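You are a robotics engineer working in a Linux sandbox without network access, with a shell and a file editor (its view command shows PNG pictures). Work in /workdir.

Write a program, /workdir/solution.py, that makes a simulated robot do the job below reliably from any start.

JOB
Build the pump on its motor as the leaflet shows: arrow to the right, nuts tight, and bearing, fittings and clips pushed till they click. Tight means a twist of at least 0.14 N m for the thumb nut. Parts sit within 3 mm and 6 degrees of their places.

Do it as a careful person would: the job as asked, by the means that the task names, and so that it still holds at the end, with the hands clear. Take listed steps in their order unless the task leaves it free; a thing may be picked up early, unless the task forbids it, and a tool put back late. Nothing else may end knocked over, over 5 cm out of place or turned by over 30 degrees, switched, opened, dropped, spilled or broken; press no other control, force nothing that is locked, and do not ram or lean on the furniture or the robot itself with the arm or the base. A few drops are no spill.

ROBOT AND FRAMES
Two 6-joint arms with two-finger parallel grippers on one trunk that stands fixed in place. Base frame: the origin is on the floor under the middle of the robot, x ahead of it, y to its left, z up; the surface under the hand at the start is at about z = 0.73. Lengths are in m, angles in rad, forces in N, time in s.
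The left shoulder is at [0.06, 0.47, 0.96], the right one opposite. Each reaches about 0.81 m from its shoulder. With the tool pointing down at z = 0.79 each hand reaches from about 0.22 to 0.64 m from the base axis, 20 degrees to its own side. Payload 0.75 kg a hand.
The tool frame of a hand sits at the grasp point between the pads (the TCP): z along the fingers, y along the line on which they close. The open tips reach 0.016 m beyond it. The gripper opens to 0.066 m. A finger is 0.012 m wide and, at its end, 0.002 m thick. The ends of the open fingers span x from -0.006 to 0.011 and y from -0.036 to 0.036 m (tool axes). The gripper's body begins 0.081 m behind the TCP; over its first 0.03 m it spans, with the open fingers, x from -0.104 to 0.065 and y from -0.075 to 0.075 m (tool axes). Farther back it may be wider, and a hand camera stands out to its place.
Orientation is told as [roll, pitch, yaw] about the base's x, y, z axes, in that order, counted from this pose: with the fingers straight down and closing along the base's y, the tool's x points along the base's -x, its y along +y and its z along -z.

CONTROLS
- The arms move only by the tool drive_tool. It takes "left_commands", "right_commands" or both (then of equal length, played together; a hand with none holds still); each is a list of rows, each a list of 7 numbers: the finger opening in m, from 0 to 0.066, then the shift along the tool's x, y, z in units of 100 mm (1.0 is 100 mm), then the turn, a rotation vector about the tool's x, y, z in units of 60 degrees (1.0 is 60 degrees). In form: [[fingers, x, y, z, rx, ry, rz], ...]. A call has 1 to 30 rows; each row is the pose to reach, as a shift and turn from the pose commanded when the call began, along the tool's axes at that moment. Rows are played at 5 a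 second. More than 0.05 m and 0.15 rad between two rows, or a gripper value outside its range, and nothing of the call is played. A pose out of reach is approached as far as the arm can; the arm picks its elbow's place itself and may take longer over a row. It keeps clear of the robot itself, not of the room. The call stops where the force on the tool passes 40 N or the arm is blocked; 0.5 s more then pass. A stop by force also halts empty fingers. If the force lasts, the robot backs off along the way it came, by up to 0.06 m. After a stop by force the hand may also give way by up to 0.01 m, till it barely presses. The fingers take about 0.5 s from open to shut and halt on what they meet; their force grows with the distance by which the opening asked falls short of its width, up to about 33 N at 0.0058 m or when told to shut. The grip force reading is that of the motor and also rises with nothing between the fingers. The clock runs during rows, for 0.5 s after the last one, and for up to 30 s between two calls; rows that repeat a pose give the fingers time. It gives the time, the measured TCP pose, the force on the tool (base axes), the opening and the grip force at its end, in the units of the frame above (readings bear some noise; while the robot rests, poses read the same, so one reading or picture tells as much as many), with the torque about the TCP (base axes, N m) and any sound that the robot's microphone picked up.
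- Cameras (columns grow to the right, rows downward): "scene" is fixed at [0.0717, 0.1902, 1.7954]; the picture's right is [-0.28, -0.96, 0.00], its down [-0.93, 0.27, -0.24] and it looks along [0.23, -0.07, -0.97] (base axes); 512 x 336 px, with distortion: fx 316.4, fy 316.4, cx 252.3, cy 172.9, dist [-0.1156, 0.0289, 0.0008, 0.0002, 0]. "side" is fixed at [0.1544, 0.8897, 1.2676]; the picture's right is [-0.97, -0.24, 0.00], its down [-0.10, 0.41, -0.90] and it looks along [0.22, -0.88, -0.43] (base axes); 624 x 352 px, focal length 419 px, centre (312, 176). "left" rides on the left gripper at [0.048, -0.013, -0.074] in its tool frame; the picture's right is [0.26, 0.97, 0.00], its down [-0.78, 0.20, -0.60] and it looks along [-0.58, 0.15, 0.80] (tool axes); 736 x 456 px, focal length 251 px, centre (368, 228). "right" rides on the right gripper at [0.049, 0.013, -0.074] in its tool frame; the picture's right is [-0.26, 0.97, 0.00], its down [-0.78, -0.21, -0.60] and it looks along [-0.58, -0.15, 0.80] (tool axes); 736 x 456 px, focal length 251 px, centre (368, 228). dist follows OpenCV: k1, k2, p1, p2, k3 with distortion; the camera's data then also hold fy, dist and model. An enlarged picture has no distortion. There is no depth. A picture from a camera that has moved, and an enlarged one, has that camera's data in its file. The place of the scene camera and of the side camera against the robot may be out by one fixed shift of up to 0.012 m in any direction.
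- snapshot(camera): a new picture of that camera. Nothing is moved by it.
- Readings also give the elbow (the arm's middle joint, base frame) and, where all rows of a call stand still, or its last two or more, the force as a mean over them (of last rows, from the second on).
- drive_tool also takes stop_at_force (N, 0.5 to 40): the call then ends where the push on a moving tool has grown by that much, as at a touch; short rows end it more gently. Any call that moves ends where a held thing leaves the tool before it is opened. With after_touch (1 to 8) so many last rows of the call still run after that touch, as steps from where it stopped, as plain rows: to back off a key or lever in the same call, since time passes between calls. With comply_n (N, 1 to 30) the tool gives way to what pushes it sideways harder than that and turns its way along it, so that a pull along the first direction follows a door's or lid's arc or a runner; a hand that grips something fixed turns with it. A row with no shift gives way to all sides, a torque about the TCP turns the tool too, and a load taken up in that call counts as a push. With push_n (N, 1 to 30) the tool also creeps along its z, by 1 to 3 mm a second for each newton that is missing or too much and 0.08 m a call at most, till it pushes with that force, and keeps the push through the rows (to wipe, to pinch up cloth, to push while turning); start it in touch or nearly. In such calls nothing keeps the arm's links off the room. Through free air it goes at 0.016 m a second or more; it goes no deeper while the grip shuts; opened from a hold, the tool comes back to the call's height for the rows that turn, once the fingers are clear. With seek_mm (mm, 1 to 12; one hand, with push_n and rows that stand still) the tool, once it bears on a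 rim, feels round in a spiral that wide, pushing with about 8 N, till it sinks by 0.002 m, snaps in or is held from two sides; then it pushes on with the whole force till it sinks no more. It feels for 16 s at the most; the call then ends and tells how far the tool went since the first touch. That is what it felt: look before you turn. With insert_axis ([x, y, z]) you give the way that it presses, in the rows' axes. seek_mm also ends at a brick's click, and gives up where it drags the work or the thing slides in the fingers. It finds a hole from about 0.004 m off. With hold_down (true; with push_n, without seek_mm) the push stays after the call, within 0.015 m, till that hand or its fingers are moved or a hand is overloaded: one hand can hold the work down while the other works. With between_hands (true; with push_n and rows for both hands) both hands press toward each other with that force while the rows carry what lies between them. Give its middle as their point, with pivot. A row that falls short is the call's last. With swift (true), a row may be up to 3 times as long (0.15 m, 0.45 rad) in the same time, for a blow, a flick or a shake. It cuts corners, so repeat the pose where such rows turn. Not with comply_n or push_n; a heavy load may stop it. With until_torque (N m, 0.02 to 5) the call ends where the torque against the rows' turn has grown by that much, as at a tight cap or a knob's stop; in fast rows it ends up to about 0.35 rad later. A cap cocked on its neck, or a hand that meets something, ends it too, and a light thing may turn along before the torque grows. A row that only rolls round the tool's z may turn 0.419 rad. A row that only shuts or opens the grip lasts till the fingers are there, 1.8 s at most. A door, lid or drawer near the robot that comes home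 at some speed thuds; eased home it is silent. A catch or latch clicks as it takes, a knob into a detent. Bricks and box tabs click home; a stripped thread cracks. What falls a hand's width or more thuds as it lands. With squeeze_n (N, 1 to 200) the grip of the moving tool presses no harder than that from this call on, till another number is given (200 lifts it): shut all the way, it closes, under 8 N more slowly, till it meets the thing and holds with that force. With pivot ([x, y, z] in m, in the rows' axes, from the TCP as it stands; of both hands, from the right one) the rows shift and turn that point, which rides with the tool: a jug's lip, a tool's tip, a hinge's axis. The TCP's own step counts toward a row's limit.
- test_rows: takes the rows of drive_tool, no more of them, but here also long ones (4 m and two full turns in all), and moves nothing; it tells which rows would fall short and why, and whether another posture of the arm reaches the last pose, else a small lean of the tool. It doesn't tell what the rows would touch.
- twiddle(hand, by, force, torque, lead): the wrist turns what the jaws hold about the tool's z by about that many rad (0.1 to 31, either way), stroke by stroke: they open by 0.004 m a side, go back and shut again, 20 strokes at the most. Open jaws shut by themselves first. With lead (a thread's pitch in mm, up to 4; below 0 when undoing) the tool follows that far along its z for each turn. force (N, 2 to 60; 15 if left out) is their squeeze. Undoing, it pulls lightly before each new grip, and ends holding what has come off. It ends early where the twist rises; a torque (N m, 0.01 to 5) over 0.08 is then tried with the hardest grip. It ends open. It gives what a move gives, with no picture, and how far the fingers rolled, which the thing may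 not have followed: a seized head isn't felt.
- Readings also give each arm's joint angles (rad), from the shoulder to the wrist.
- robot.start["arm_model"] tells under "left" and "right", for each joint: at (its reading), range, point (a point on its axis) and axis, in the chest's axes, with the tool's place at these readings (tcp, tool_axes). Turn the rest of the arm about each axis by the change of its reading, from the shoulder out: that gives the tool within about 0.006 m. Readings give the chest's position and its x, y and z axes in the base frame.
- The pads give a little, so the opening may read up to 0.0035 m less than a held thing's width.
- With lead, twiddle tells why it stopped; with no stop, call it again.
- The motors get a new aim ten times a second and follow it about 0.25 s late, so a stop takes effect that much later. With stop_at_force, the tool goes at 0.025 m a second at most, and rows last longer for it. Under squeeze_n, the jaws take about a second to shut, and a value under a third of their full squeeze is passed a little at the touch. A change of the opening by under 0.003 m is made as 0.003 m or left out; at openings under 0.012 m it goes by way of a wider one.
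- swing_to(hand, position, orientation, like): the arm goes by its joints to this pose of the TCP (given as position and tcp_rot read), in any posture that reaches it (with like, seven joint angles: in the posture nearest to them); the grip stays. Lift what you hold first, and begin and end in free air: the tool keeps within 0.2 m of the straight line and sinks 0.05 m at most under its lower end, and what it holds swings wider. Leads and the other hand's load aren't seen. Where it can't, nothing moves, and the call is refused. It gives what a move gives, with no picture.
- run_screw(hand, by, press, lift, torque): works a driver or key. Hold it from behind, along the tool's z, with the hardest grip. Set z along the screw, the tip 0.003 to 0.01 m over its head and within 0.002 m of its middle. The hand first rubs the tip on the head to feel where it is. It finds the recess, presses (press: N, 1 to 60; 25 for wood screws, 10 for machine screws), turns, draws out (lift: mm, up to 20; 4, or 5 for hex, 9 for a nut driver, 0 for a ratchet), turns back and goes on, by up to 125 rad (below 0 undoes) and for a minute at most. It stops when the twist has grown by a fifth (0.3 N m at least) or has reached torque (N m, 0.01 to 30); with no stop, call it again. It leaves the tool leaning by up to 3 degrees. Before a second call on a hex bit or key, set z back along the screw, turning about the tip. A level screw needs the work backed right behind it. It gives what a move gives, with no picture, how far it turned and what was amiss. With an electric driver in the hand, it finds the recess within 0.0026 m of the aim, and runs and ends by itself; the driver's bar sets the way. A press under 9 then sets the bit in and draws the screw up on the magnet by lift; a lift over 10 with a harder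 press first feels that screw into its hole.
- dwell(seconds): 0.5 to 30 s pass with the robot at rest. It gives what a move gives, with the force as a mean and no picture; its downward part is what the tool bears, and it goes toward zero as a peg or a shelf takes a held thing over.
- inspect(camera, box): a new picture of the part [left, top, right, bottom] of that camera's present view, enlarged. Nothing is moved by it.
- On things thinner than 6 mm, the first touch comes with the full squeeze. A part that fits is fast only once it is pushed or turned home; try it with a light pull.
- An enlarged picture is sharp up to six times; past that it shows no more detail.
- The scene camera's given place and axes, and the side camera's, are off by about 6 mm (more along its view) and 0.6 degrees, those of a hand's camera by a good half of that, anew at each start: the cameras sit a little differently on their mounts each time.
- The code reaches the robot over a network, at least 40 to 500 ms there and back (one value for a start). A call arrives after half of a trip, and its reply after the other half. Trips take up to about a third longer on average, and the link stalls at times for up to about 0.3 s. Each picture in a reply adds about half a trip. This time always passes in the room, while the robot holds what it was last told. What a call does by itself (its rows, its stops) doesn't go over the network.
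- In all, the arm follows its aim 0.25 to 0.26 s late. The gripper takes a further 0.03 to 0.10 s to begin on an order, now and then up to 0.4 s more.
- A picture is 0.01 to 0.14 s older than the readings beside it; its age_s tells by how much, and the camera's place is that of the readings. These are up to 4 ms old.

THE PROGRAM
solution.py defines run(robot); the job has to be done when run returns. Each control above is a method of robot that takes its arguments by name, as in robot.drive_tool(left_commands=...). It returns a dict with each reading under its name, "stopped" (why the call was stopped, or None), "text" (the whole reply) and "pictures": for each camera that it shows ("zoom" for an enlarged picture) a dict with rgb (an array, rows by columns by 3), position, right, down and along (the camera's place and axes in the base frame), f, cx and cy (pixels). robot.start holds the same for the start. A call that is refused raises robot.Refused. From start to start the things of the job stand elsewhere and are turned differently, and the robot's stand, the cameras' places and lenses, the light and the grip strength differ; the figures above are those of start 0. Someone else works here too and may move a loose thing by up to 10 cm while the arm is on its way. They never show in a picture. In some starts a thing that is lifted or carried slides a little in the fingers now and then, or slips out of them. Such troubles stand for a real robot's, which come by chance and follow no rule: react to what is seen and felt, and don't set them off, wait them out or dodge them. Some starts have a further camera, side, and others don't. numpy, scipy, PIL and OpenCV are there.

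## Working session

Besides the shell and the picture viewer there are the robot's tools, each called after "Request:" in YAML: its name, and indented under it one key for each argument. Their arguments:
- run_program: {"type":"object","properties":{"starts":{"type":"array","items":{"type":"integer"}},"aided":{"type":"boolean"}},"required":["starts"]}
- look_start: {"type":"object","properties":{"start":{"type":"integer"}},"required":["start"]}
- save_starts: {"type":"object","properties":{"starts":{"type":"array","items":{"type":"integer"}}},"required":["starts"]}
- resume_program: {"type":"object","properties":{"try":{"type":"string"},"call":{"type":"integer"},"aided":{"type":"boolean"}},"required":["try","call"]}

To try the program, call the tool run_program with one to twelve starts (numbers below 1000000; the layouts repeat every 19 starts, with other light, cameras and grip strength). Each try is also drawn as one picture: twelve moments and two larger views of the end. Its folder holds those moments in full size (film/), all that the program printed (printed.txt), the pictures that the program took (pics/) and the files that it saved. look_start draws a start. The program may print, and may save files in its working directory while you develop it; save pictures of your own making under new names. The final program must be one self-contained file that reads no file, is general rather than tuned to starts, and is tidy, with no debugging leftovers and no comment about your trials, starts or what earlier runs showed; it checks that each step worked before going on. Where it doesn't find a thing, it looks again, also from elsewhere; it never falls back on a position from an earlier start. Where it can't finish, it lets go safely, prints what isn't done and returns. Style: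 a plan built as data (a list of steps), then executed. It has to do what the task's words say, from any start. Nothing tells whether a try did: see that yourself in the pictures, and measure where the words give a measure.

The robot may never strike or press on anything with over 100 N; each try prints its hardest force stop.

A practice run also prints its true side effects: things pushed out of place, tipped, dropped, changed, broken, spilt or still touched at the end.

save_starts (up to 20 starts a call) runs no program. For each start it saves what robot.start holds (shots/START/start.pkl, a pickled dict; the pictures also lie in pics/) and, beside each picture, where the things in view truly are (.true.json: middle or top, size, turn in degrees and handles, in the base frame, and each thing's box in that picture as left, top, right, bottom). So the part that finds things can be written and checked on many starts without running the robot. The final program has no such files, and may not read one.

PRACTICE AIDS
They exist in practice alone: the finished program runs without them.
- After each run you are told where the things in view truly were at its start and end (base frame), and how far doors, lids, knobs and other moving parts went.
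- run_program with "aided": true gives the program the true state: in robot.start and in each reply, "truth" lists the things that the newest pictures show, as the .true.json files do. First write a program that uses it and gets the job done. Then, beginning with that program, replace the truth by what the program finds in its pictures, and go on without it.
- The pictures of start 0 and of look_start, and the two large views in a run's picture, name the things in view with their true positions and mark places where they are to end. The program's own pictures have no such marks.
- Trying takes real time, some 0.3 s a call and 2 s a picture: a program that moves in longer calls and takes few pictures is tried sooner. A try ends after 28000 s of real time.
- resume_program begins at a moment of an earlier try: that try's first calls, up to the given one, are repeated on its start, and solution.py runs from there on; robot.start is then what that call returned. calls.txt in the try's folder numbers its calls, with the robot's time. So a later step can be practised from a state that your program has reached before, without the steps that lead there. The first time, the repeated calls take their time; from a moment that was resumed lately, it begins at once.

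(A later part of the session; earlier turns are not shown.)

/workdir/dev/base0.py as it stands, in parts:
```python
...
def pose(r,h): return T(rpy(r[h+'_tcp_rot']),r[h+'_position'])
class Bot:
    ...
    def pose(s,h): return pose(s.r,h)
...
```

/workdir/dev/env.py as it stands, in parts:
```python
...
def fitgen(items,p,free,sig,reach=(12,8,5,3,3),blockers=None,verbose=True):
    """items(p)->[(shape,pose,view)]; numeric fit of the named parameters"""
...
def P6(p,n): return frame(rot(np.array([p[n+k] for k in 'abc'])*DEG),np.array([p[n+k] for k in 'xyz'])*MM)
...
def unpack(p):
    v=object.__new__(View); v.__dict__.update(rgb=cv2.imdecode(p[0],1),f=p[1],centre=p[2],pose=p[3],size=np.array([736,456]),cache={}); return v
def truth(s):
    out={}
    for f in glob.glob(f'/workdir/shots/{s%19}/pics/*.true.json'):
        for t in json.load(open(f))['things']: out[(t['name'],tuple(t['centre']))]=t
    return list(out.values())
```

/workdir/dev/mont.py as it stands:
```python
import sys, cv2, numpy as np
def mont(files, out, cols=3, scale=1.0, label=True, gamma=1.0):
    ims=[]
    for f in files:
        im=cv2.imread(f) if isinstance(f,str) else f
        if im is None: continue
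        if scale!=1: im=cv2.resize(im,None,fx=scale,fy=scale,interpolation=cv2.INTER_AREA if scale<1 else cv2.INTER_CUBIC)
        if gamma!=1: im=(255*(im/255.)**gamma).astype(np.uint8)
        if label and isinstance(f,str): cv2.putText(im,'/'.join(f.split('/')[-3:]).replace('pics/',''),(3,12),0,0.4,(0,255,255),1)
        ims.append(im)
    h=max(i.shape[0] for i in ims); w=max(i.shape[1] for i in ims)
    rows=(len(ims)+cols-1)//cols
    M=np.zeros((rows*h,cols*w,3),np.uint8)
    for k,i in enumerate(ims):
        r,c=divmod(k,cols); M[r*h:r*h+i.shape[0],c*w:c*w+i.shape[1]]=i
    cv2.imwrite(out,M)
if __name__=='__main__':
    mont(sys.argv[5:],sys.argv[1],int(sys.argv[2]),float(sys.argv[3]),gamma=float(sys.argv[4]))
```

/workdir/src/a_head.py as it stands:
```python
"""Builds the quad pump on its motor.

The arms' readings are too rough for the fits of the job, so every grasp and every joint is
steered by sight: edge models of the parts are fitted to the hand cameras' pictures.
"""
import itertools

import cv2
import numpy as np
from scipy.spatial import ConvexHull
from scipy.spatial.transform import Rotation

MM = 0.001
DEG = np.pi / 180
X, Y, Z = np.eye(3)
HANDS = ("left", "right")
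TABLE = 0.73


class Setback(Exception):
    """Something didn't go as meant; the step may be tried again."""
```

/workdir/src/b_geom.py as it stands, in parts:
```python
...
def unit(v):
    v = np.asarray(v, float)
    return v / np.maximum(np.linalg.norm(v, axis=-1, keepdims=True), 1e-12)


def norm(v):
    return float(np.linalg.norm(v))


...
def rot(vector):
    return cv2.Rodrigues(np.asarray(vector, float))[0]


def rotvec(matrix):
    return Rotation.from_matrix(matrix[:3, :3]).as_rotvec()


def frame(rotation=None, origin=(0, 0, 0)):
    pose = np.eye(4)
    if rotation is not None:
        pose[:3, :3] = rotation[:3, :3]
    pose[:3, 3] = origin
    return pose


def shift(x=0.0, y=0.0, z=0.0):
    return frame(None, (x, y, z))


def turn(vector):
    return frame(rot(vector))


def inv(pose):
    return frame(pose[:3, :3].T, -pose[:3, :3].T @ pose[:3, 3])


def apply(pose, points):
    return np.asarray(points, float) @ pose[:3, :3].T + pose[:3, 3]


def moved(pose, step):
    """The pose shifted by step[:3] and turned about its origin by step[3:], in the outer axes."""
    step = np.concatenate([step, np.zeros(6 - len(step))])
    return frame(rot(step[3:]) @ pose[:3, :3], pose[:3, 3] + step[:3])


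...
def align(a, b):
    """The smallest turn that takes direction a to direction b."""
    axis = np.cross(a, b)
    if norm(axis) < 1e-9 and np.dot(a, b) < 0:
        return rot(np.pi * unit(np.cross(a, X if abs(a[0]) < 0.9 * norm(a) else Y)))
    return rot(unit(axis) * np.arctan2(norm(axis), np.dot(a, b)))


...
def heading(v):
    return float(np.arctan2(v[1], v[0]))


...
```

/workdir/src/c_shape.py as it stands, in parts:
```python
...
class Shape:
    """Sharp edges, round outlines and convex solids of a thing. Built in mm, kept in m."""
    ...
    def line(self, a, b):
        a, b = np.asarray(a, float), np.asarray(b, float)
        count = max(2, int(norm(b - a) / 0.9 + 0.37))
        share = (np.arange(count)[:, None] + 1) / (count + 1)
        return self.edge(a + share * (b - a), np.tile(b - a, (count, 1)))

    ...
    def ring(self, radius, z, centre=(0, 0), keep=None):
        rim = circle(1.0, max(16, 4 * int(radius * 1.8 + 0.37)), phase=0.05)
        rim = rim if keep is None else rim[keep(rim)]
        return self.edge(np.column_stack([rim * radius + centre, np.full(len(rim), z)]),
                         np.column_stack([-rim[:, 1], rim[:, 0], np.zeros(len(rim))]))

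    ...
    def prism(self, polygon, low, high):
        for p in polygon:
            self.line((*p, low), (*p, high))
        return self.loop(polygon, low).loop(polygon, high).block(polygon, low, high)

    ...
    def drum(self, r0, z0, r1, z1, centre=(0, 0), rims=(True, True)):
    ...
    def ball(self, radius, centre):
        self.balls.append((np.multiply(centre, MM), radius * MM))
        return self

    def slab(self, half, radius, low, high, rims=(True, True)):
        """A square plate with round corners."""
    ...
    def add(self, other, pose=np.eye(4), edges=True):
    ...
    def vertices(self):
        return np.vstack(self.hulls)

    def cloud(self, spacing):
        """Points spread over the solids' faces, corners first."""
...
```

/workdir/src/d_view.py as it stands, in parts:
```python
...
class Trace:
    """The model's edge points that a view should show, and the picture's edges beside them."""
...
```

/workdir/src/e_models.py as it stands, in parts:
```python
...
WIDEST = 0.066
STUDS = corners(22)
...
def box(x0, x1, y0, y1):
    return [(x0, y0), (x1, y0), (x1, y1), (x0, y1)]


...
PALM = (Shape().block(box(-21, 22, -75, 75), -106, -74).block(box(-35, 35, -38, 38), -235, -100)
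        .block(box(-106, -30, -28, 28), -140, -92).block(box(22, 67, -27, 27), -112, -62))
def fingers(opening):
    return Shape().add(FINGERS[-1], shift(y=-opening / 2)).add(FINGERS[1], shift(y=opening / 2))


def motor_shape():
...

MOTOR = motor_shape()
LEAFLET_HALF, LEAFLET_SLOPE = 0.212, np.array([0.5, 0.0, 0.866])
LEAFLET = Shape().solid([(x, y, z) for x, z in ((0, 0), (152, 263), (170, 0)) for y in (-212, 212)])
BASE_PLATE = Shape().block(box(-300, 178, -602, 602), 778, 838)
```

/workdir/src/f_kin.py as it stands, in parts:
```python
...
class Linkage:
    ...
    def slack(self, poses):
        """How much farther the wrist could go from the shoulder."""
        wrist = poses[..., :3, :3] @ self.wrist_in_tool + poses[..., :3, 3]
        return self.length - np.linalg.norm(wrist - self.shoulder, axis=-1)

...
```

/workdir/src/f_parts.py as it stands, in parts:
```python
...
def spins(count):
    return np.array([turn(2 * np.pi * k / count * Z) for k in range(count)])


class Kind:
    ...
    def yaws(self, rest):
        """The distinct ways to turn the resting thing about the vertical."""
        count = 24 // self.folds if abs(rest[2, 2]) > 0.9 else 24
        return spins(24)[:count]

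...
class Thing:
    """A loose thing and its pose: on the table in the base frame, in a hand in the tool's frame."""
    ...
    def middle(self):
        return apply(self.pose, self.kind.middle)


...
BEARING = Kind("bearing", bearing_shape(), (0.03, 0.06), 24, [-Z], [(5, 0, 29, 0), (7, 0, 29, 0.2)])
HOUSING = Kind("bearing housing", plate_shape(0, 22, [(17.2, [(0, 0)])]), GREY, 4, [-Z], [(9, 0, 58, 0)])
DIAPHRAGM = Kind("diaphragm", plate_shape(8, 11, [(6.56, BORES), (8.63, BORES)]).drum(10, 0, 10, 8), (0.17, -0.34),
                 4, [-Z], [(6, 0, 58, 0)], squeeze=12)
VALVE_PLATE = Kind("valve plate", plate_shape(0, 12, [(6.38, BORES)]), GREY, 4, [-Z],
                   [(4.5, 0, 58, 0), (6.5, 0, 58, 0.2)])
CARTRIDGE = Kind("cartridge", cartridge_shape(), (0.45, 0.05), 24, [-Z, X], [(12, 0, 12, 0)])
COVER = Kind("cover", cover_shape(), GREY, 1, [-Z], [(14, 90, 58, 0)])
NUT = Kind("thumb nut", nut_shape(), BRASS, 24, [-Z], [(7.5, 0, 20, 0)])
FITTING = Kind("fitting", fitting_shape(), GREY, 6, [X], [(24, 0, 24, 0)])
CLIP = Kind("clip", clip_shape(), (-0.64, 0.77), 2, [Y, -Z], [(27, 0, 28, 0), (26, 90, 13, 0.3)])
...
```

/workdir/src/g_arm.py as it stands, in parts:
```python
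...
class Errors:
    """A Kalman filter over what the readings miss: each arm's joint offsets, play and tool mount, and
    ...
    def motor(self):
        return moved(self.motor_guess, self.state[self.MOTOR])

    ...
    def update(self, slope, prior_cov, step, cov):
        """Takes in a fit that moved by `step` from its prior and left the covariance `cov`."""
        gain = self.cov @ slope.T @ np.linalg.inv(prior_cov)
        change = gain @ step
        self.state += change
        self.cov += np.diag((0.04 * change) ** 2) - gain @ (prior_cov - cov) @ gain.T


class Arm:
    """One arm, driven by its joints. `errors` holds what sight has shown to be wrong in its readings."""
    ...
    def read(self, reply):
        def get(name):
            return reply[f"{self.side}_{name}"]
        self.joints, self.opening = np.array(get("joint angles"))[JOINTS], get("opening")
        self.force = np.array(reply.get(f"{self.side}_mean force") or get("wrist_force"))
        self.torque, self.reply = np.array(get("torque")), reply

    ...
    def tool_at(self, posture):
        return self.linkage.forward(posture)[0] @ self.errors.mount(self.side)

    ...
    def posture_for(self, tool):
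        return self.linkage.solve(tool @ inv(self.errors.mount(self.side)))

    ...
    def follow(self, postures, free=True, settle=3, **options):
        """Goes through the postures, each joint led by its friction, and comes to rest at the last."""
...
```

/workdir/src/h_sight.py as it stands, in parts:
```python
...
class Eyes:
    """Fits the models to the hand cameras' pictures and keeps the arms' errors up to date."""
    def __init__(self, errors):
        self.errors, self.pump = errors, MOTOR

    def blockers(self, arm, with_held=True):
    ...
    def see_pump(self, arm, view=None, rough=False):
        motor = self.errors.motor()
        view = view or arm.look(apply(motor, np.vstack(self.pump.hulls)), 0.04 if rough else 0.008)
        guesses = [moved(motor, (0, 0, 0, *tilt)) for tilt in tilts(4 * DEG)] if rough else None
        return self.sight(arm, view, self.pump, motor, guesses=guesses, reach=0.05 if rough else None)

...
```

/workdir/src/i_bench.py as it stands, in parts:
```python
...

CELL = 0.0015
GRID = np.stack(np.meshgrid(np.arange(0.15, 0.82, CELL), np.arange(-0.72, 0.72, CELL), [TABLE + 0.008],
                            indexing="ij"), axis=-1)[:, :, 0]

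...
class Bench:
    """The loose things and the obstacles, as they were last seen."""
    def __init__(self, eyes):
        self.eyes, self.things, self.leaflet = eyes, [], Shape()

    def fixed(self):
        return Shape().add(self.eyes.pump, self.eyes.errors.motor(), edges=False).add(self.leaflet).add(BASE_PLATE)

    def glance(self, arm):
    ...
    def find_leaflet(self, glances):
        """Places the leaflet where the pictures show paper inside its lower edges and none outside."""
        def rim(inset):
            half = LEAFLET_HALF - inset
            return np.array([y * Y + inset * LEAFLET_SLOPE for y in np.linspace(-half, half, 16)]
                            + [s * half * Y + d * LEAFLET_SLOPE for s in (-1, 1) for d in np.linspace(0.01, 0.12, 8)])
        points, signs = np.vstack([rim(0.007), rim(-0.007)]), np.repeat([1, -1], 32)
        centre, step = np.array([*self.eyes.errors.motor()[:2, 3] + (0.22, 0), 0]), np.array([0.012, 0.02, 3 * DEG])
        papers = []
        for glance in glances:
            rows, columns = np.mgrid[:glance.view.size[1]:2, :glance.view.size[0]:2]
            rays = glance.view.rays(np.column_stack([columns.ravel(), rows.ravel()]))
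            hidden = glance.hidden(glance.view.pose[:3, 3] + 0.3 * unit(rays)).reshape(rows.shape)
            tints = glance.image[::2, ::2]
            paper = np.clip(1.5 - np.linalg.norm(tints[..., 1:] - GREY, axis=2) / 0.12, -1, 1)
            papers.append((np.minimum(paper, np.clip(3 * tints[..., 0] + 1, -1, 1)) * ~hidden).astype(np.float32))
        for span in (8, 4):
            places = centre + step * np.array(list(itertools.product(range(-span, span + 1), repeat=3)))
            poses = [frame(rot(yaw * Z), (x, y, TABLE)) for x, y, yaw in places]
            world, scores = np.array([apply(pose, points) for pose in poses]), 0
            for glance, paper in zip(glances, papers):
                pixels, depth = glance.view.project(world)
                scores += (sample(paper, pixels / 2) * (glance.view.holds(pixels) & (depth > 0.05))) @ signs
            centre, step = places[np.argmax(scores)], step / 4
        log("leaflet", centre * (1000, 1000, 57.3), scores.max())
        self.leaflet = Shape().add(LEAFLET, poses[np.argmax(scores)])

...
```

```bash
cd /workdir && python3 - <<'EOF'
p='src/i_bench.py'; s=open(p).read()
s=s.replace('''        self.eyes, self.things, self.leaflet = eyes, [], Shape()

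    def fixed(self):
        return Shape().add(self.eyes.pump, self.eyes.errors.motor(), edges=False).add(self.leaflet).add(BASE_PLATE)
''','''        self.eyes, self.things = eyes, []
        self.furnish(Shape())

    def furnish(self, leaflet):
        self.furniture = Shape().add(BASE_PLATE).add(leaflet)
        self.furniture_cloud = self.furniture.cloud(0.012)

    def fixed(self):
        return Shape().add(self.eyes.pump, self.eyes.errors.motor(), edges=False).add(self.furniture)

    def obstacles(self, without=None):
        """Points on the pump and on the loose things."""
        return np.vstack([apply(self.eyes.errors.motor(), self.eyes.pump_cloud),
                          *(apply(t.pose, t.kind.cloud) for t in self.things if t is not without)])

    def clearance(self, arm, tool, opening, obstacles, load=None):
        """How far the hand, its load and the forearm stay from everything, less a margin for bulky things."""
        grip = fingers(opening)
        if load:
            grip.add(load.kind.shape, load.pose, edges=False)
        local, bulky = apply(inv(tool), obstacles), apply(inv(tool), self.furniture_cloud)
        local = np.vstack([local[np.abs(local + 0.1 * Z).max(axis=1) < 0.2], bulky[np.abs(bulky).max(axis=1) < 0.26]])
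        tips, palm = apply(tool, grip.vertices()), apply(tool, PALM.vertices())
        wrist = apply(tool, arm.linkage.wrist_in_tool)
        along, offsets = unit(arm.linkage.shoulder - wrist), obstacles[::3] - wrist
        offsets -= np.maximum(offsets @ along, 0)[:, None] * along
        return min(grip.clearance(local[np.abs(local).max(axis=1) < 0.11]), PALM.clearance(local) - PALM_MARGIN,
                   tips[:, 2].min() - TABLE + 0.003, palm[:, 2].min() - TABLE - PALM_MARGIN,
                   self.furniture.clearance(np.vstack([tips, palm])) - PALM_MARGIN,
                   np.linalg.norm(offsets, axis=1).min() - 0.045)
''')
s=s.replace("self.leaflet = Shape().add(LEAFLET, poses[np.argmax(scores)])","self.furnish(Shape().add(LEAFLET, poses[np.argmax(scores)]))")
s=s.replace("CELL = 0.0015\n","CELL = 0.0015\nPALM_MARGIN = 0.005\n")
open(p,'w').write(s)
p='src/h_sight.py'; s=open(p).read()
s=s.replace('''        self.errors, self.pump = errors, MOTOR
''','''        self.errors, self.built = errors, {}
        self.rebuild()

    def rebuild(self):
        """Makes the pump's model anew from the motor and the parts that are on it."""
        self.pump = Shape().add(MOTOR)
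        for part in self.built.values():
            self.pump.add(part.kind.shape, part.pose)
        self.pump_cloud = np.vstack([MOTOR_CLOUD, *(apply(p.pose, p.kind.cloud) for p in self.built.values())])
''')
s=s.replace("np.vstack(self.pump.hulls)","self.pump.vertices()")
open(p,'w').write(s)
p='src/e_models.py'; s=open(p).read()
s=s.replace("MOTOR = motor_shape()\n","MOTOR = motor_shape()\nMOTOR_CLOUD = MOTOR.cloud(0.003)\n")
open(p,'w').write(s)
EOF
cat > src/j_route.py <<'EOF'
# ---------------------------------------------------------------- choosing grasps and ways

RELAY_COST = 2.0
RELAY_SPOTS = [(0.29, 0.0), (0.25, 0.1), (0.25, -0.1), (0.36, 0.28), (0.36, -0.28)]


def penalty(value, good, bad):
    """Nothing from `good` on, one at `bad`, and endless beyond it."""
    share = np.maximum((good - value) / (good - bad), 0)
    return np.where(share <= 1, share ** 2, np.inf)


def discomfort(arm, tools):
    """How ill each tool pose suits the arm; endless where it can't take it."""
    angles, limits = arm.posture_for(tools), arm.linkage.limits
    room = np.minimum(angles - limits[:, 0], limits[:, 1] - angles)[..., [0, 1, 3, 4, 5]].min(axis=-1)
    return (2 * penalty(arm.linkage.slack(tools), 0.05, 0.008) + penalty(room, 0.45, 0.12)
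            + penalty(angles[..., 4], 0.6, 0.25) + np.nan_to_num(0.2 * angles[..., 3] ** 2 + 0.02 * angles[..., 5] ** 2))


def raised(pose, height):
    return shift(z=height) @ pose


def within_reach(arm, tool):
    """The pose, drawn level toward the shoulder if the arm needs that."""
    for _ in range(60):
        if arm.linkage.slack(tool) > 0.015:
            break
        tool = moved(tool, unit((arm.linkage.shoulder - tool[:3, 3]) * (1, 1, 0)) * 0.01)
    return tool


class Place:
    """Placements of a part, each with its symmetric twins, and what every arm's grasps cost at them."""

    def __init__(self, bench, arms, kind, poses, lift, play, things=None):
        self.bench, self.arms, self.kind, self.play, self.things = bench, arms, kind, play, things
        self.poses, self.clouds = np.array(poses)[:, None] @ spins(kind.folds), {}
        grasps = np.array([inv(grasp.pose) for grasp in kind.grasps])
        self.tools = self.poses[None] @ grasps[:, None, None]
        usable = self.tools[..., 2, 2] < 0.05
        tools = self.tools[usable]
        widths = np.broadcast_to(np.array([g.width + play for g in kind.grasps])[:, None, None], usable.shape)[usable]
        lowest = (tools[:, 2, 3] - TABLE + (tools[:, 2, :3] @ PALM.vertices().T).min(axis=1) - PALM_MARGIN,
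                  tools[:, 2, 3] - TABLE + (tools[:, 2, :3] @ fingers(0).vertices().T).min(axis=1)
                  - widths / 2 * np.abs(tools[:, 2, 1]))
        cost = (penalty(lowest[0], 0.02, 0.002) + penalty(lowest[1], 0.003, 0.001)
                + (np.arcsin(-tools[:, 2, 0]) - 0.35) ** 2 + tools[:, 2, 1] ** 2)
        usable[usable], tools, cost = np.isfinite(cost), tools[np.isfinite(cost)], cost[np.isfinite(cost)]
        self.cost = np.full((len(arms), *usable.shape), np.inf)
        for costs, arm in zip(self.cost, arms):
            costs[usable] = cost + np.maximum(discomfort(arm, tools), 0.5 * discomfort(arm, shift(*lift) @ tools))
        self.best, self.checked = self.cost.min(axis=3), set()

    def twin(self, stance):
        return int(self.cost[stance].argmin())

    def confirm(self, stance):
        """Adds the cost of nearby obstacles to the best twin of (arm, grasp, placement); true if that was known."""
        (a, g, m), s = stance, self.twin(stance)
        if (*stance, s) in self.checked:
            return True
        without = self.things[m] if self.things else None
        if without not in self.clouds:
            self.clouds[without] = self.bench.obstacles(without)
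        opening = min(self.kind.grasps[g].width + self.play, WIDEST)
        room = self.bench.clearance(self.arms[a], self.tools[g, m, s], opening, self.clouds[without])
        self.cost[a, g, m, s] += 2 * penalty(room, 0.005, 0.0003)
        self.best[stance] = self.cost[stance].min()
        self.checked.add((*stance, s))
        return False


class Leg:
    """One carry: which arm takes which thing by which grasp, and where it sets it down."""

    def __init__(self, source, start, target, end, cost):
        self.arm, self.grasp = source.arms[start[0]], source.kind.grasps[start[1]]
        self.thing, self.cost, self.target = source.things[start[2]], cost, target
        self.pick = source.tools[(*start[1:], source.twin(start))]
        self.pose = target.poses[end[2], target.twin(end)]


def first_leg(source, seat, relays=None):
    """The first carry of the cheapest way from the source to the seat, with up to two rests on the table."""
    grip = np.array([grasp.cost for grasp in source.kind.grasps])[:, None]

    def cheapest(costs):
        return tuple(int(k) for k in np.unravel_index(costs.argmin(), costs.shape))
    while True:
        onward = [seat.best + grip]
        for _ in range(2 if relays else 0):
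            resting = (relays.best + onward[-1].min(axis=2, keepdims=True)).min(axis=(0, 1)) + RELAY_COST
            onward.append(relays.best + resting + grip)
        totals = [source.best + costs.min(axis=2, keepdims=True) for costs in onward]
        rests = int(np.argmin([total.min() for total in totals]))
        if not np.isfinite(totals[rests].min()):
            return None
        stances = [(source, cheapest(totals[rests]))]
        for left in range(rests, -1, -1):
            a, g, _ = stances[-1][1]
            m = int(onward[left][a, g].argmin())
            stances.append((relays if left else seat, (a, g, m)))
            if left:
                stances.append((relays, (*cheapest(relays.best[..., m] + onward[left - 1].min(axis=2)), m)))
        if all([place.confirm(stance) for place, stance in stances]):
            return Leg(*stances[0], *stances[1], totals[rests].min())


def relay_poses(bench, kind):
    """Resting poses on free spots of the table."""
    spots = GRID[54:300:7, 220:-220:7, :2].reshape(-1, 2)
    room = cKDTree(bench.obstacles()[:, :2]).query(spots)[0] - kind.radius
    costs = [np.linalg.norm(spots - wanted, axis=1) + 0.2 * penalty(room, 0.05, 0.008) for wanted in RELAY_SPOTS]
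    return [shift(*spots[cost.argmin()], TABLE) @ yaw @ rest
            for cost in costs for rest in kind.rests for yaw in kind.yaws(rest)]


def travel(bench, arm, goal):
    """Takes the hand to the pose, over whatever is in the way."""
    start, obstacles = arm.tool(), bench.obstacles()
    hand = fingers(arm.opening).add(PALM)
    if arm.held:
        hand.add(arm.held.kind.shape, arm.held.pose)

    def room(tool):
        return bench.clearance(arm, tool, arm.opening, obstacles, arm.held)

    def over(tool, level):
        return within_reach(arm, raised(tool, level - apply(tool, hand.vertices())[:, 2].min()))
    needed = min(0.015, 0.7 * room(start), 0.7 * room(goal))
    ways = []
    for level in (0, 0.79, 0.85, 0.925, 1.0, 1.06):
        ends = [over(t, level) if apply(t, hand.vertices())[:, 2].min() < level else t for t in (start, goal)]
        try:
            up, down = arm.line(start, ends[0], 0.025), arm.line(goal, ends[1], 0.025)[::-1]
        except Setback:
            continue
        across = np.linspace(up[-1], down[0], 2 + int(np.abs(down[0] - up[-1]).max() / 0.05))
        least = min(room(arm.tool_at(posture)) for posture in [*up, *across[1:-1], *down])
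        ways.append((least, [*up, up[-1], down[0], *down, arm.posture_for(goal)]))
        if least >= needed:
            break
    least, way = max(ways, key=lambda way: way[0], default=(-1, None))
    if least < min(needed, 0.002) - 0.002 or np.isnan(way).any():
        raise Setback(f"no free way for the {arm.side} arm")
    if arm.follow(way):
        raise Setback(f"the {arm.side} arm was stopped on its way")
EOF
sed -i 's/^from scipy.spatial import ConvexHull$/from scipy.spatial import ConvexHull, cKDTree/' src/a_head.py
cat > dev/t30.py <<'EOF'
from env import *
M=pickle.load(open('motors.pkl','rb'))
KN={'drive bearing':BEARING,'bearing housing':HOUSING,'pump diaphragm':DIAPHRAGM,'valve plate':VALVE_PLATE,'valve cartridge':CARTRIDGE,'pump cover':COVER,'thumb nut':NUT,'port fitting':FITTING,'port clip':CLIP}
class R: pass
def world(s):
    r=R(); r.start=pickle.load(open(f'../shots/{s}/start.pkl','rb')); E=Errors(); E.motor_guess=shift(*M[s][:2,3],TABLE)
    arms=[Arm(r,h,E) for h in HANDS]; eyes=Eyes(E); b=Bench(eyes); b.furnish(Shape().add(LEAFLET,shift(M[s][0,3]+.225,M[s][1,3],TABLE)))
    for t in truth(s):
        k=KN[t['name']]; rest=k.rests[0] if k not in(CARTRIDGE,CLIP) else k.rests[(t['tilt']==90)==(k is CARTRIDGE)]
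        b.things.append(Thing(k,shift(*t['centre'][:2],t['foot_top_z'][0] if t['foot_top_z'][0]>.73 else TABLE)@turn(t['yaw']*DEG*Z)@rest))
    return arms,eyes,b
def at(x=0,y=0,z=0,R=None): return frame(R,np.array([x,y,z])*MM)
STEPS=[(BEARING,at(z=90),(0,0,.085)),(HOUSING,at(z=90),(0,0,.085)),(DIAPHRAGM,at(z=106),(0,0,.06)),(VALVE_PLATE,at(z=115),(0,0,.06))]
STEPS+=[(CARTRIDGE,at(x,y,119),(0,0,.055)) for x,y in((16,0),(0,16),(0,-16),(-16,0))]+[(COVER,at(z=127,R=rot(-90*DEG*Z)),(0,0,.05))]
STEPS+=[(NUT,at(x,y,157),(0,0,.02)) for x,y in STUDS]+[(FITTING,at(0,30*s,142,align(Z,s*Y)),(0,.025*s,0)) for s in(1,-1)]+[(CLIP,at(0,40*s,133),(0,0,.03)) for s in(1,-1)]
if __name__=='__main__':
  for s in map(int,sys.argv[1:]):
    arms,eyes,b=world(s); out=[]; t0=time.time()
    for i,(k,P,lift) in enumerate(STEPS):
        th=[t for t in b.things if t.kind is k]
        if not th:
            th=[Thing(k,shift(.4,-.3 if M[s][1,3]<.1 else -.1,TABLE)@k.rests[0])]; b.things+=th
        txt=k.name[:4]+':'
        for n in range(4):
            src=Place(b,arms,k,[t.pose for t in th],(0,0,.05),.01,th); seat=Place(b,arms,k,[eyes.errors.motor()@P],lift,.004)
            leg=first_leg(src,seat)
            if not leg or leg.cost>RELAY_COST: leg=first_leg(src,seat,Place(b,arms,k,relay_poses(b,k),(0,0,.05),.01))
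            if not leg: txt+='FAIL'+('' if np.isfinite(seat.best.min()) else '(seat)')+('' if np.isfinite(src.best.min()) else '(src)'); break
            txt+=f'{leg.arm.side[0]}{leg.grasp.lean/DEG:.0f}'
            if leg.target is seat: txt+=f'={leg.cost:.1f}'; break
            leg.thing.pose=leg.pose; txt+='>'
        b.things.remove(leg.thing if leg else th[0]); eyes.built[i]=Thing(k,P); eyes.rebuild(); out.append(txt)
    print(s,M[s][:2,3].round(2),' '.join(out),f'{time.time()-t0:.0f}s',flush=True)
EOF
cd dev; (python3 t30.py 0 1 2 3 4 5 6 7 8 9 > o1.txt 2>&1 & python3 t30.py 10 11 12 13 14 15 16 17 18 > o2.txt 2>&1; wait); cat o1.txt o2.txt
```

```text
0 [ 0.46 -0.  ] bear:l38=1.9 bear:l30=0.5 diap:l22=1.4 valv:l30=0.7 cart:l30=1.8 cart:l22=1.2 cart:l38=1.9 cart:r52=4.6 cove:l30=0.5 thum:r30=0.3 thum:r22=0.1 thum:r15=0.0 thum:r22=0.1 fitt:r98=2.0 fitt:l98=3.8 clip:r-60>l60=2.0 clip:r52=1.7 2s
1 [ 0.41 -0.1 ] bear:l38=1.5 bear:l38=0.9 diap:l30=2.2 valv:l38=1.3 cart:r0=0.3 cart:l30=1.6 cart:l30>r0=0.5 cart:l52=5.8 cove:r7=0.4 thum:r15=0.0 thum:r15=0.1 thum:r15=0.1 thum:r15=0.1 fitt:r98=0.8 fitt:l-90>r-90=0.8 clip:r105>l60=1.9 clip:r-68=3.0 5s
2 [0.45 0.15] bear:l38=1.6 bear:l15=0.1 diap:l22=1.1 valv:l15=0.4 cart:l0=0.3 cart:l0=0.5 cart:l15=0.8 cart:l15=0.8 cove:r7>l15=0.2 thum:l15=0.0 thum:l15=0.1 thum:l22=0.2 thum:l38=1.3 fitt:l-90=0.6 fitt:r-75=2.7 clip:FAIL(src) clip:r75=2.6 3s
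3 [0.41 0.01] bear:l38=2.3 bear:l15=0.1 diap:l-15=1.7 valv:l15=0.4 cart:l15=0.9 cart:l15=0.6 cart:l22=1.2 cart:l52=3.4 cove:r-15=1.0 thum:l22=0.1 thum:r22=0.1 thum:r15=0.1 thum:r15=0.1 fitt:l-90=0.6 fitt:r-82=0.8 clip:r105>l60=2.0 clip:r52=1.8 2s
4 [0.5  0.01] bear:l38=1.9 bear:r38=1.0 diap:FAIL(src) valv:l38=1.0 cart:l38=2.4 cart:l22=1.3 cart:l38=2.3 cart:l22=1.0 cove:l15>l38=0.5 thum:r38=0.7 thum:r30=0.3 thum:r22=0.2 thum:r30=0.6 fitt:l-90=1.7 fitt:r-90=2.7 clip:r-68>l68=1.8 clip:r60=1.7 2s
5 [ 0.45 -0.06] bear:l38=1.5 bear:l38=1.1 diap:r22=1.0 valv:l38=1.8 cart:l45=2.5 cart:l30=1.3 cart:l15>r7=0.5 cart:l30=1.4 cove:l38=1.1 thum:r22=0.2 thum:r15=0.1 thum:r15=0.1 thum:r15=0.2 fitt:l-90=1.7 fitt:r-90=0.7 clip:r105>l60=1.8 clip:r60=1.8 2s
6 [ 0.46 -0.06] bear:l38=1.5 bear:r15=0.1 diap:r22=1.1 valv:l38=1.2 cart:r15=0.9 cart:l30=1.8 cart:l30>r7=0.5 cart:FAIL(src) cove:r15=0.1 thum:r22=0.1 thum:r15=0.0 thum:r15=0.1 thum:r15=0.1 fitt:r90=1.7 fitt:l-90>r-90=0.8 clip:r105>l60=1.8 clip:r60=1.8 2s
7 [ 0.42 -0.1 ] bear:l38=1.6 bear:r30=1.0 diap:r15=0.9 valv:FAIL(src) cart:r0=0.3 cart:r15=0.7 cart:l15>r7=0.4 cart:l30=1.7 cove:r-7=0.6 thum:r15=0.1 thum:r15=0.1 thum:r15=0.2 thum:r15=0.2 fitt:r98=0.8 fitt:l-90>r-90=0.8 clip:FAIL(src) clip:r-68=3.0 3s
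8 [0.42 0.09] bear:l38=1.7 bear:l15=0.1 diap:l15=0.9 valv:l7=0.3 cart:l0=0.4 cart:l0=0.4 cart:l0=0.5 cart:l7=0.5 cove:FAIL(src) thum:l15=0.0 thum:l15=0.1 thum:r30=0.3 thum:r38=1.3 fitt:l-90=0.7 fitt:r-90=1.8 clip:r-90>l75=2.1 clip:r52=1.7 3s
9 [0.41 0.09] bear:l38=1.8 bear:l15=0.2 diap:l-22=2.1 valv:l15=0.4 cart:l0=0.3 cart:l0=0.4 cart:l15=1.1 cart:r30=1.7 cove:l15=0.2 thum:l22=0.1 thum:l22=0.1 thum:r30=0.2 thum:r30=0.7 fitt:l-90=0.7 fitt:r-90=1.8 clip:r-90>l75=2.1 clip:r120>r52=1.8 3s
10 [ 0.41 -0.11] bear:l38=1.6 bear:r15=0.1 diap:r7=1.1 valv:l38=1.2 cart:r0=0.4 cart:l38=1.7 cart:r15=1.9 cart:l30=1.7 cove:r22=1.9 thum:r15=0.0 thum:r15=0.1 thum:r15=0.1 thum:r15=0.2 fitt:r98=0.7 fitt:l-90>r-90=0.8 clip:r90>l60=1.8 clip:r-75=3.5 3s
11 [ 0.4 -0.1] bear:l38=1.6 bear:r15=0.1 diap:l38=2.3 valv:l15>r15=0.3 cart:r7=0.5 cart:l38=1.7 cart:l15>r7=0.4 cart:l30=1.6 cove:r22=0.8 thum:r15=0.1 thum:r15=0.1 thum:r15=0.1 thum:r30=0.5 fitt:r98=0.7 fitt:l-90>r-90=0.8 clip:r98>l60=1.9 clip:r-75=3.5 4s
12 [0.45 0.15] bear:l38=1.6 bear:l15=0.1 diap:l22=1.1 valv:l15=0.4 cart:l0=0.3 cart:l7=0.5 cart:l52=3.4 cart:FAIL(src) cove:r30>l7=0.3 thum:l15=0.0 thum:l22=0.1 thum:l15=0.1 thum:l38=1.6 fitt:l-90=0.7 fitt:r-75=3.1 clip:r98>l68=1.9 clip:r75=2.7 4s
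13 [ 0.46 -0.04] bear:l38=1.8 bear:l38=0.8 diap:l38=1.5 valv:r22=0.4 cart:r22=1.0 cart:l30=1.3 cart:l15>r15=0.6 cart:l22=1.3 cove:r22=0.2 thum:r22=0.2 thum:r15=0.1 thum:r15=0.1 thum:r15=0.1 fitt:r90=1.7 fitt:l105=4.0 clip:r98>l60=1.8 clip:r60=1.7 2s
14 [0.42 0.2 ] bear:l-30=2.5 bear:l15=0.2 diap:l7=1.0 valv:l7=0.7 cart:l0=0.4 cart:l0=0.4 cart:l7=0.5 cart:l7=0.9 cove:FAIL(src) thum:l15=0.1 thum:l15=0.1 thum:l22=0.1 thum:l22=0.2 fitt:l-90=0.7 fitt:r90>l90=0.8 clip:l60=2.0 clip:r75=2.8 4s
15 [ 0.5  -0.19] bear:r38=2.4 bear:r15=0.1 diap:r22=1.0 valv:l30>r7=0.3 cart:r0=0.5 cart:r7=0.5 cart:r38=2.4 cart:FAIL(src) cove:r15=0.2 thum:r15=0.0 thum:r22=0.1 thum:r15=0.1 thum:r15=0.2 fitt:r98=0.8 fitt:l-90>r-90=0.8 clip:r-82>r52>r0=1.5 clip:r75=1.8 5s
16 [ 0.41 -0.08] bear:l38=1.5 bear:r15=0.2 diap:FAIL(src) valv:l38=1.1 cart:r0=0.4 cart:r0=0.5 cart:r15=0.8 cart:FAIL(src) cove:r15=0.1 thum:r15=0.1 thum:r7=0.1 thum:r15=0.1 thum:r15=0.1 fitt:r98=1.0 fitt:l-90>r-90=0.8 clip:r105>l60=1.9 clip:r68=1.9 4s
17 [ 0.47 -0.06] bear:l38=1.6 bear:r22=0.5 diap:l38=2.1 valv:l38=1.5 cart:r15=1.0 cart:l30=1.4 cart:r22=1.5 cart:l30=1.4 cove:r-7>r22=0.2 thum:r22=0.1 thum:r15=0.1 thum:r15=0.1 thum:r15=0.1 fitt:r90=1.7 fitt:l98>r90=1.0 clip:r105>l60=1.8 clip:r60=1.7 1s
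18 [ 0.42 -0.09] bear:l38=1.6 bear:l38=1.5 diap:r15=1.1 valv:l38=1.1 cart:r7=0.5 cart:l30=1.6 cart:r30=1.9 cart:l30=1.5 cove:FAIL(src) thum:r15=0.1 thum:r15=0.1 thum:r15=0.1 thum:r22=0.2 fitt:r98=0.9 fitt:l-90>r-90=0.8 clip:r0=1.6 clip:r-68=3.0 2s
```

```bash
cd /workdir/dev && cat > t31.py <<'EOF'
from t30 import *
for s,k in((4,DIAPHRAGM),(6,CARTRIDGE),(7,VALVE_PLATE),(7,CLIP),(8,COVER),(12,CARTRIDGE),(14,COVER),(15,CARTRIDGE),(16,DIAPHRAGM),(16,CARTRIDGE),(18,COVER)):
    arms,eyes,b=world(s)
    for t in b.things:
        if t.kind is not k: continue
        src=Place(b,arms,k,[t.pose],(0,0,.05),.01,[t]); n=np.isfinite(src.cost).sum()
        rooms=[b.clearance(arms[a],src.tools[g,m,x],min(k.grasps[g].width+.01,WIDEST),b.obstacles(t)) for a,g,m,x in np.argwhere(np.isfinite(src.cost))]
        if not rooms or max(rooms)<.003:
            print(s,k.name,t.middle(),'yaw',round(heading(t.pose[:3,0])/DEG),'motor',M[s][:2,3],'dist',[round(norm((t.middle()-a.linkage.shoulder)[:2]),3) for a in arms],n,max(rooms,default=0))
EOF
python3 t31.py
```

```text
4 diaphragm [0.64  0.094 0.735] yaw 116 motor [0.502 0.008] dist [0.691, 0.809] 0 0
6 cartridge [ 0.591 -0.036  0.739] yaw 107 motor [ 0.456 -0.058] dist [0.734, 0.686] 10 -0.007937821581525648
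7 valve plate [ 0.568 -0.037  0.736] yaw -142 motor [ 0.419 -0.103] dist [0.718, 0.667] 4 -0.011030087339271272
8 cover [ 0.518 -0.034  0.745] yaw 111 motor [0.421 0.091] dist [0.681, 0.632] 5 -0.020392929533453164
14 cover [0.557 0.021 0.745] yaw -175 motor [0.417 0.201] dist [0.67, 0.699] 0 0
15 cartridge [ 0.544 -0.166  0.749] yaw 5 motor [ 0.499 -0.195] dist [0.799, 0.572] 168 -0.006299300182699152
16 diaphragm [ 0.554 -0.069  0.735] yaw 20 motor [ 0.412 -0.084] dist [0.731, 0.636] 7 -0.0006368845985647532
16 cartridge [ 0.419 -0.045  0.749] yaw -116 motor [ 0.412 -0.084] dist [0.628, 0.556] 253 0.00014200641466510268
18 cover [ 0.572 -0.053  0.745] yaw 31 motor [ 0.416 -0.093] dist [0.732, 0.66] 4 -0.0008938445820175778
```

```bash
cd /workdir && python3 - <<'EOF'
p='src/j_route.py'; s=open(p).read()
s=s.replace('''    room = np.minimum(angles - limits[:, 0], limits[:, 1] - angles)[..., [0, 1, 3, 4, 5]].min(axis=-1)
    return (2 * penalty(arm.linkage.slack(tools), 0.05, 0.008) + penalty(room, 0.45, 0.12)
''','''    room = (np.minimum(angles - limits[:, 0], limits[:, 1] - angles) * (1, 4, 4, 1, 1.5, 1)).min(axis=-1)
    return (2 * penalty(arm.linkage.slack(tools), 0.04, 0.005) + penalty(room, 0.45, 0.12)
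''')
open(p,'w').write(s)
EOF
cd dev; python3 t31.py
```

```text
8 cover [ 0.518 -0.034  0.745] yaw 111 motor [0.421 0.091] dist [0.681, 0.632] 7 -0.00840294133334504
14 cover [0.557 0.021 0.745] yaw -175 motor [0.417 0.201] dist [0.67, 0.699] 0 0
15 cartridge [ 0.544 -0.166  0.749] yaw 5 motor [ 0.499 -0.195] dist [0.799, 0.572] 191 -0.004470435835297534
16 cartridge [ 0.419 -0.045  0.749] yaw -116 motor [ 0.412 -0.084] dist [0.628, 0.556] 294 0.00014200641466510268
```

```bash
cd /workdir/dev && cat > t32.py <<'EOF'
from env import *
def motor(b,h2,r):
    shape = Shape().prism(box(-55, 55, -62, 62), b, 8).drum(r, 8, r, h2)
    shape.drum(29.5, h2, 29.5, 85, rims=(True, False)).slab(29, 5, 85, 90)
    shape.drum(4, 90, 4, 100.2, rims=(False, True)).ring(3.2, 101)
    for stud in STUDS:
        shape.drum(2.3, 90, 2.3, 164.9, stud, rims=(False, False)).ball(2.3, (*stud, 164.9))
    return shape
for s in(0,14):
  views,M,state=pickle.load(open(f'../runs/013_start{s}/views.pkl','rb'))
  for k in range(24):
    if k%3==2: continue
    v=unpack(views[k][0]); bl=Shape().add(fingers(.066),views[k][1])
    if len(Trace(MOTOR,M,v,bl).points)<200: continue
    p=dict(b=-1,h2=32,r=38); p.update(zip('xyzabc',[*M[:3,3]*1000,*rotvec(M)/DEG]))
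    fitgen(lambda p:[(motor(p['b'],p['h2'],p['r']),P6(p,''),v)],p,list(p),2.,reach=(8,5,3),blockers=bl)
EOF
python3 t32.py | cut -c1-120
```

```text
b=0.39(0.16), h2=31.95(0.23), r=37.97(0.10), x=462.77(0.25), y=3.85(0.18), z=731.38(0.50), a=-0.29(0.16), c=0.31(0.11) |
b=-0.57(0.06), h2=33.59(0.22), r=38.39(0.10), x=457.92(0.25), y=4.78(0.06), z=733.08(0.34), a=1.24(0.04), c=0.34(0.06) |
b=0.33(0.09), h2=32.31(0.10), r=38.00(0.06), x=460.38(0.36), y=4.03(0.50), z=733.60(0.52), a=-1.22(0.19), c=0.15(0.09) |
b=-0.15(0.05), h2=31.93(0.19), r=38.24(0.08), x=458.70(0.15), y=2.58(0.06), z=732.08(0.17), a=0.30(0.03), c=-0.08(0.05) 
b=-2.66(0.11), h2=32.13(0.14), r=36.66(0.10), x=461.70(0.47), y=-1.14(0.79), z=733.51(0.72), a=-2.06(0.30), c=-2.26(0.12
b=-1.24(0.05), h2=36.67(0.24), r=32.37(0.09), x=406.65(0.07), y=204.77(0.08), z=729.74(0.19), a=0.93(0.04), c=0.37(0.06)
b=0.21(0.06), h2=35.11(0.22), r=34.92(0.09), x=404.75(0.14), y=202.65(0.14), z=731.71(0.29), a=-1.22(0.09), c=-0.46(0.07
b=-0.18(0.03), h2=31.72(0.08), r=37.72(0.04), x=410.03(0.10), y=206.56(0.15), z=734.43(0.18), a=0.05(0.04), c=0.59(0.06)
```

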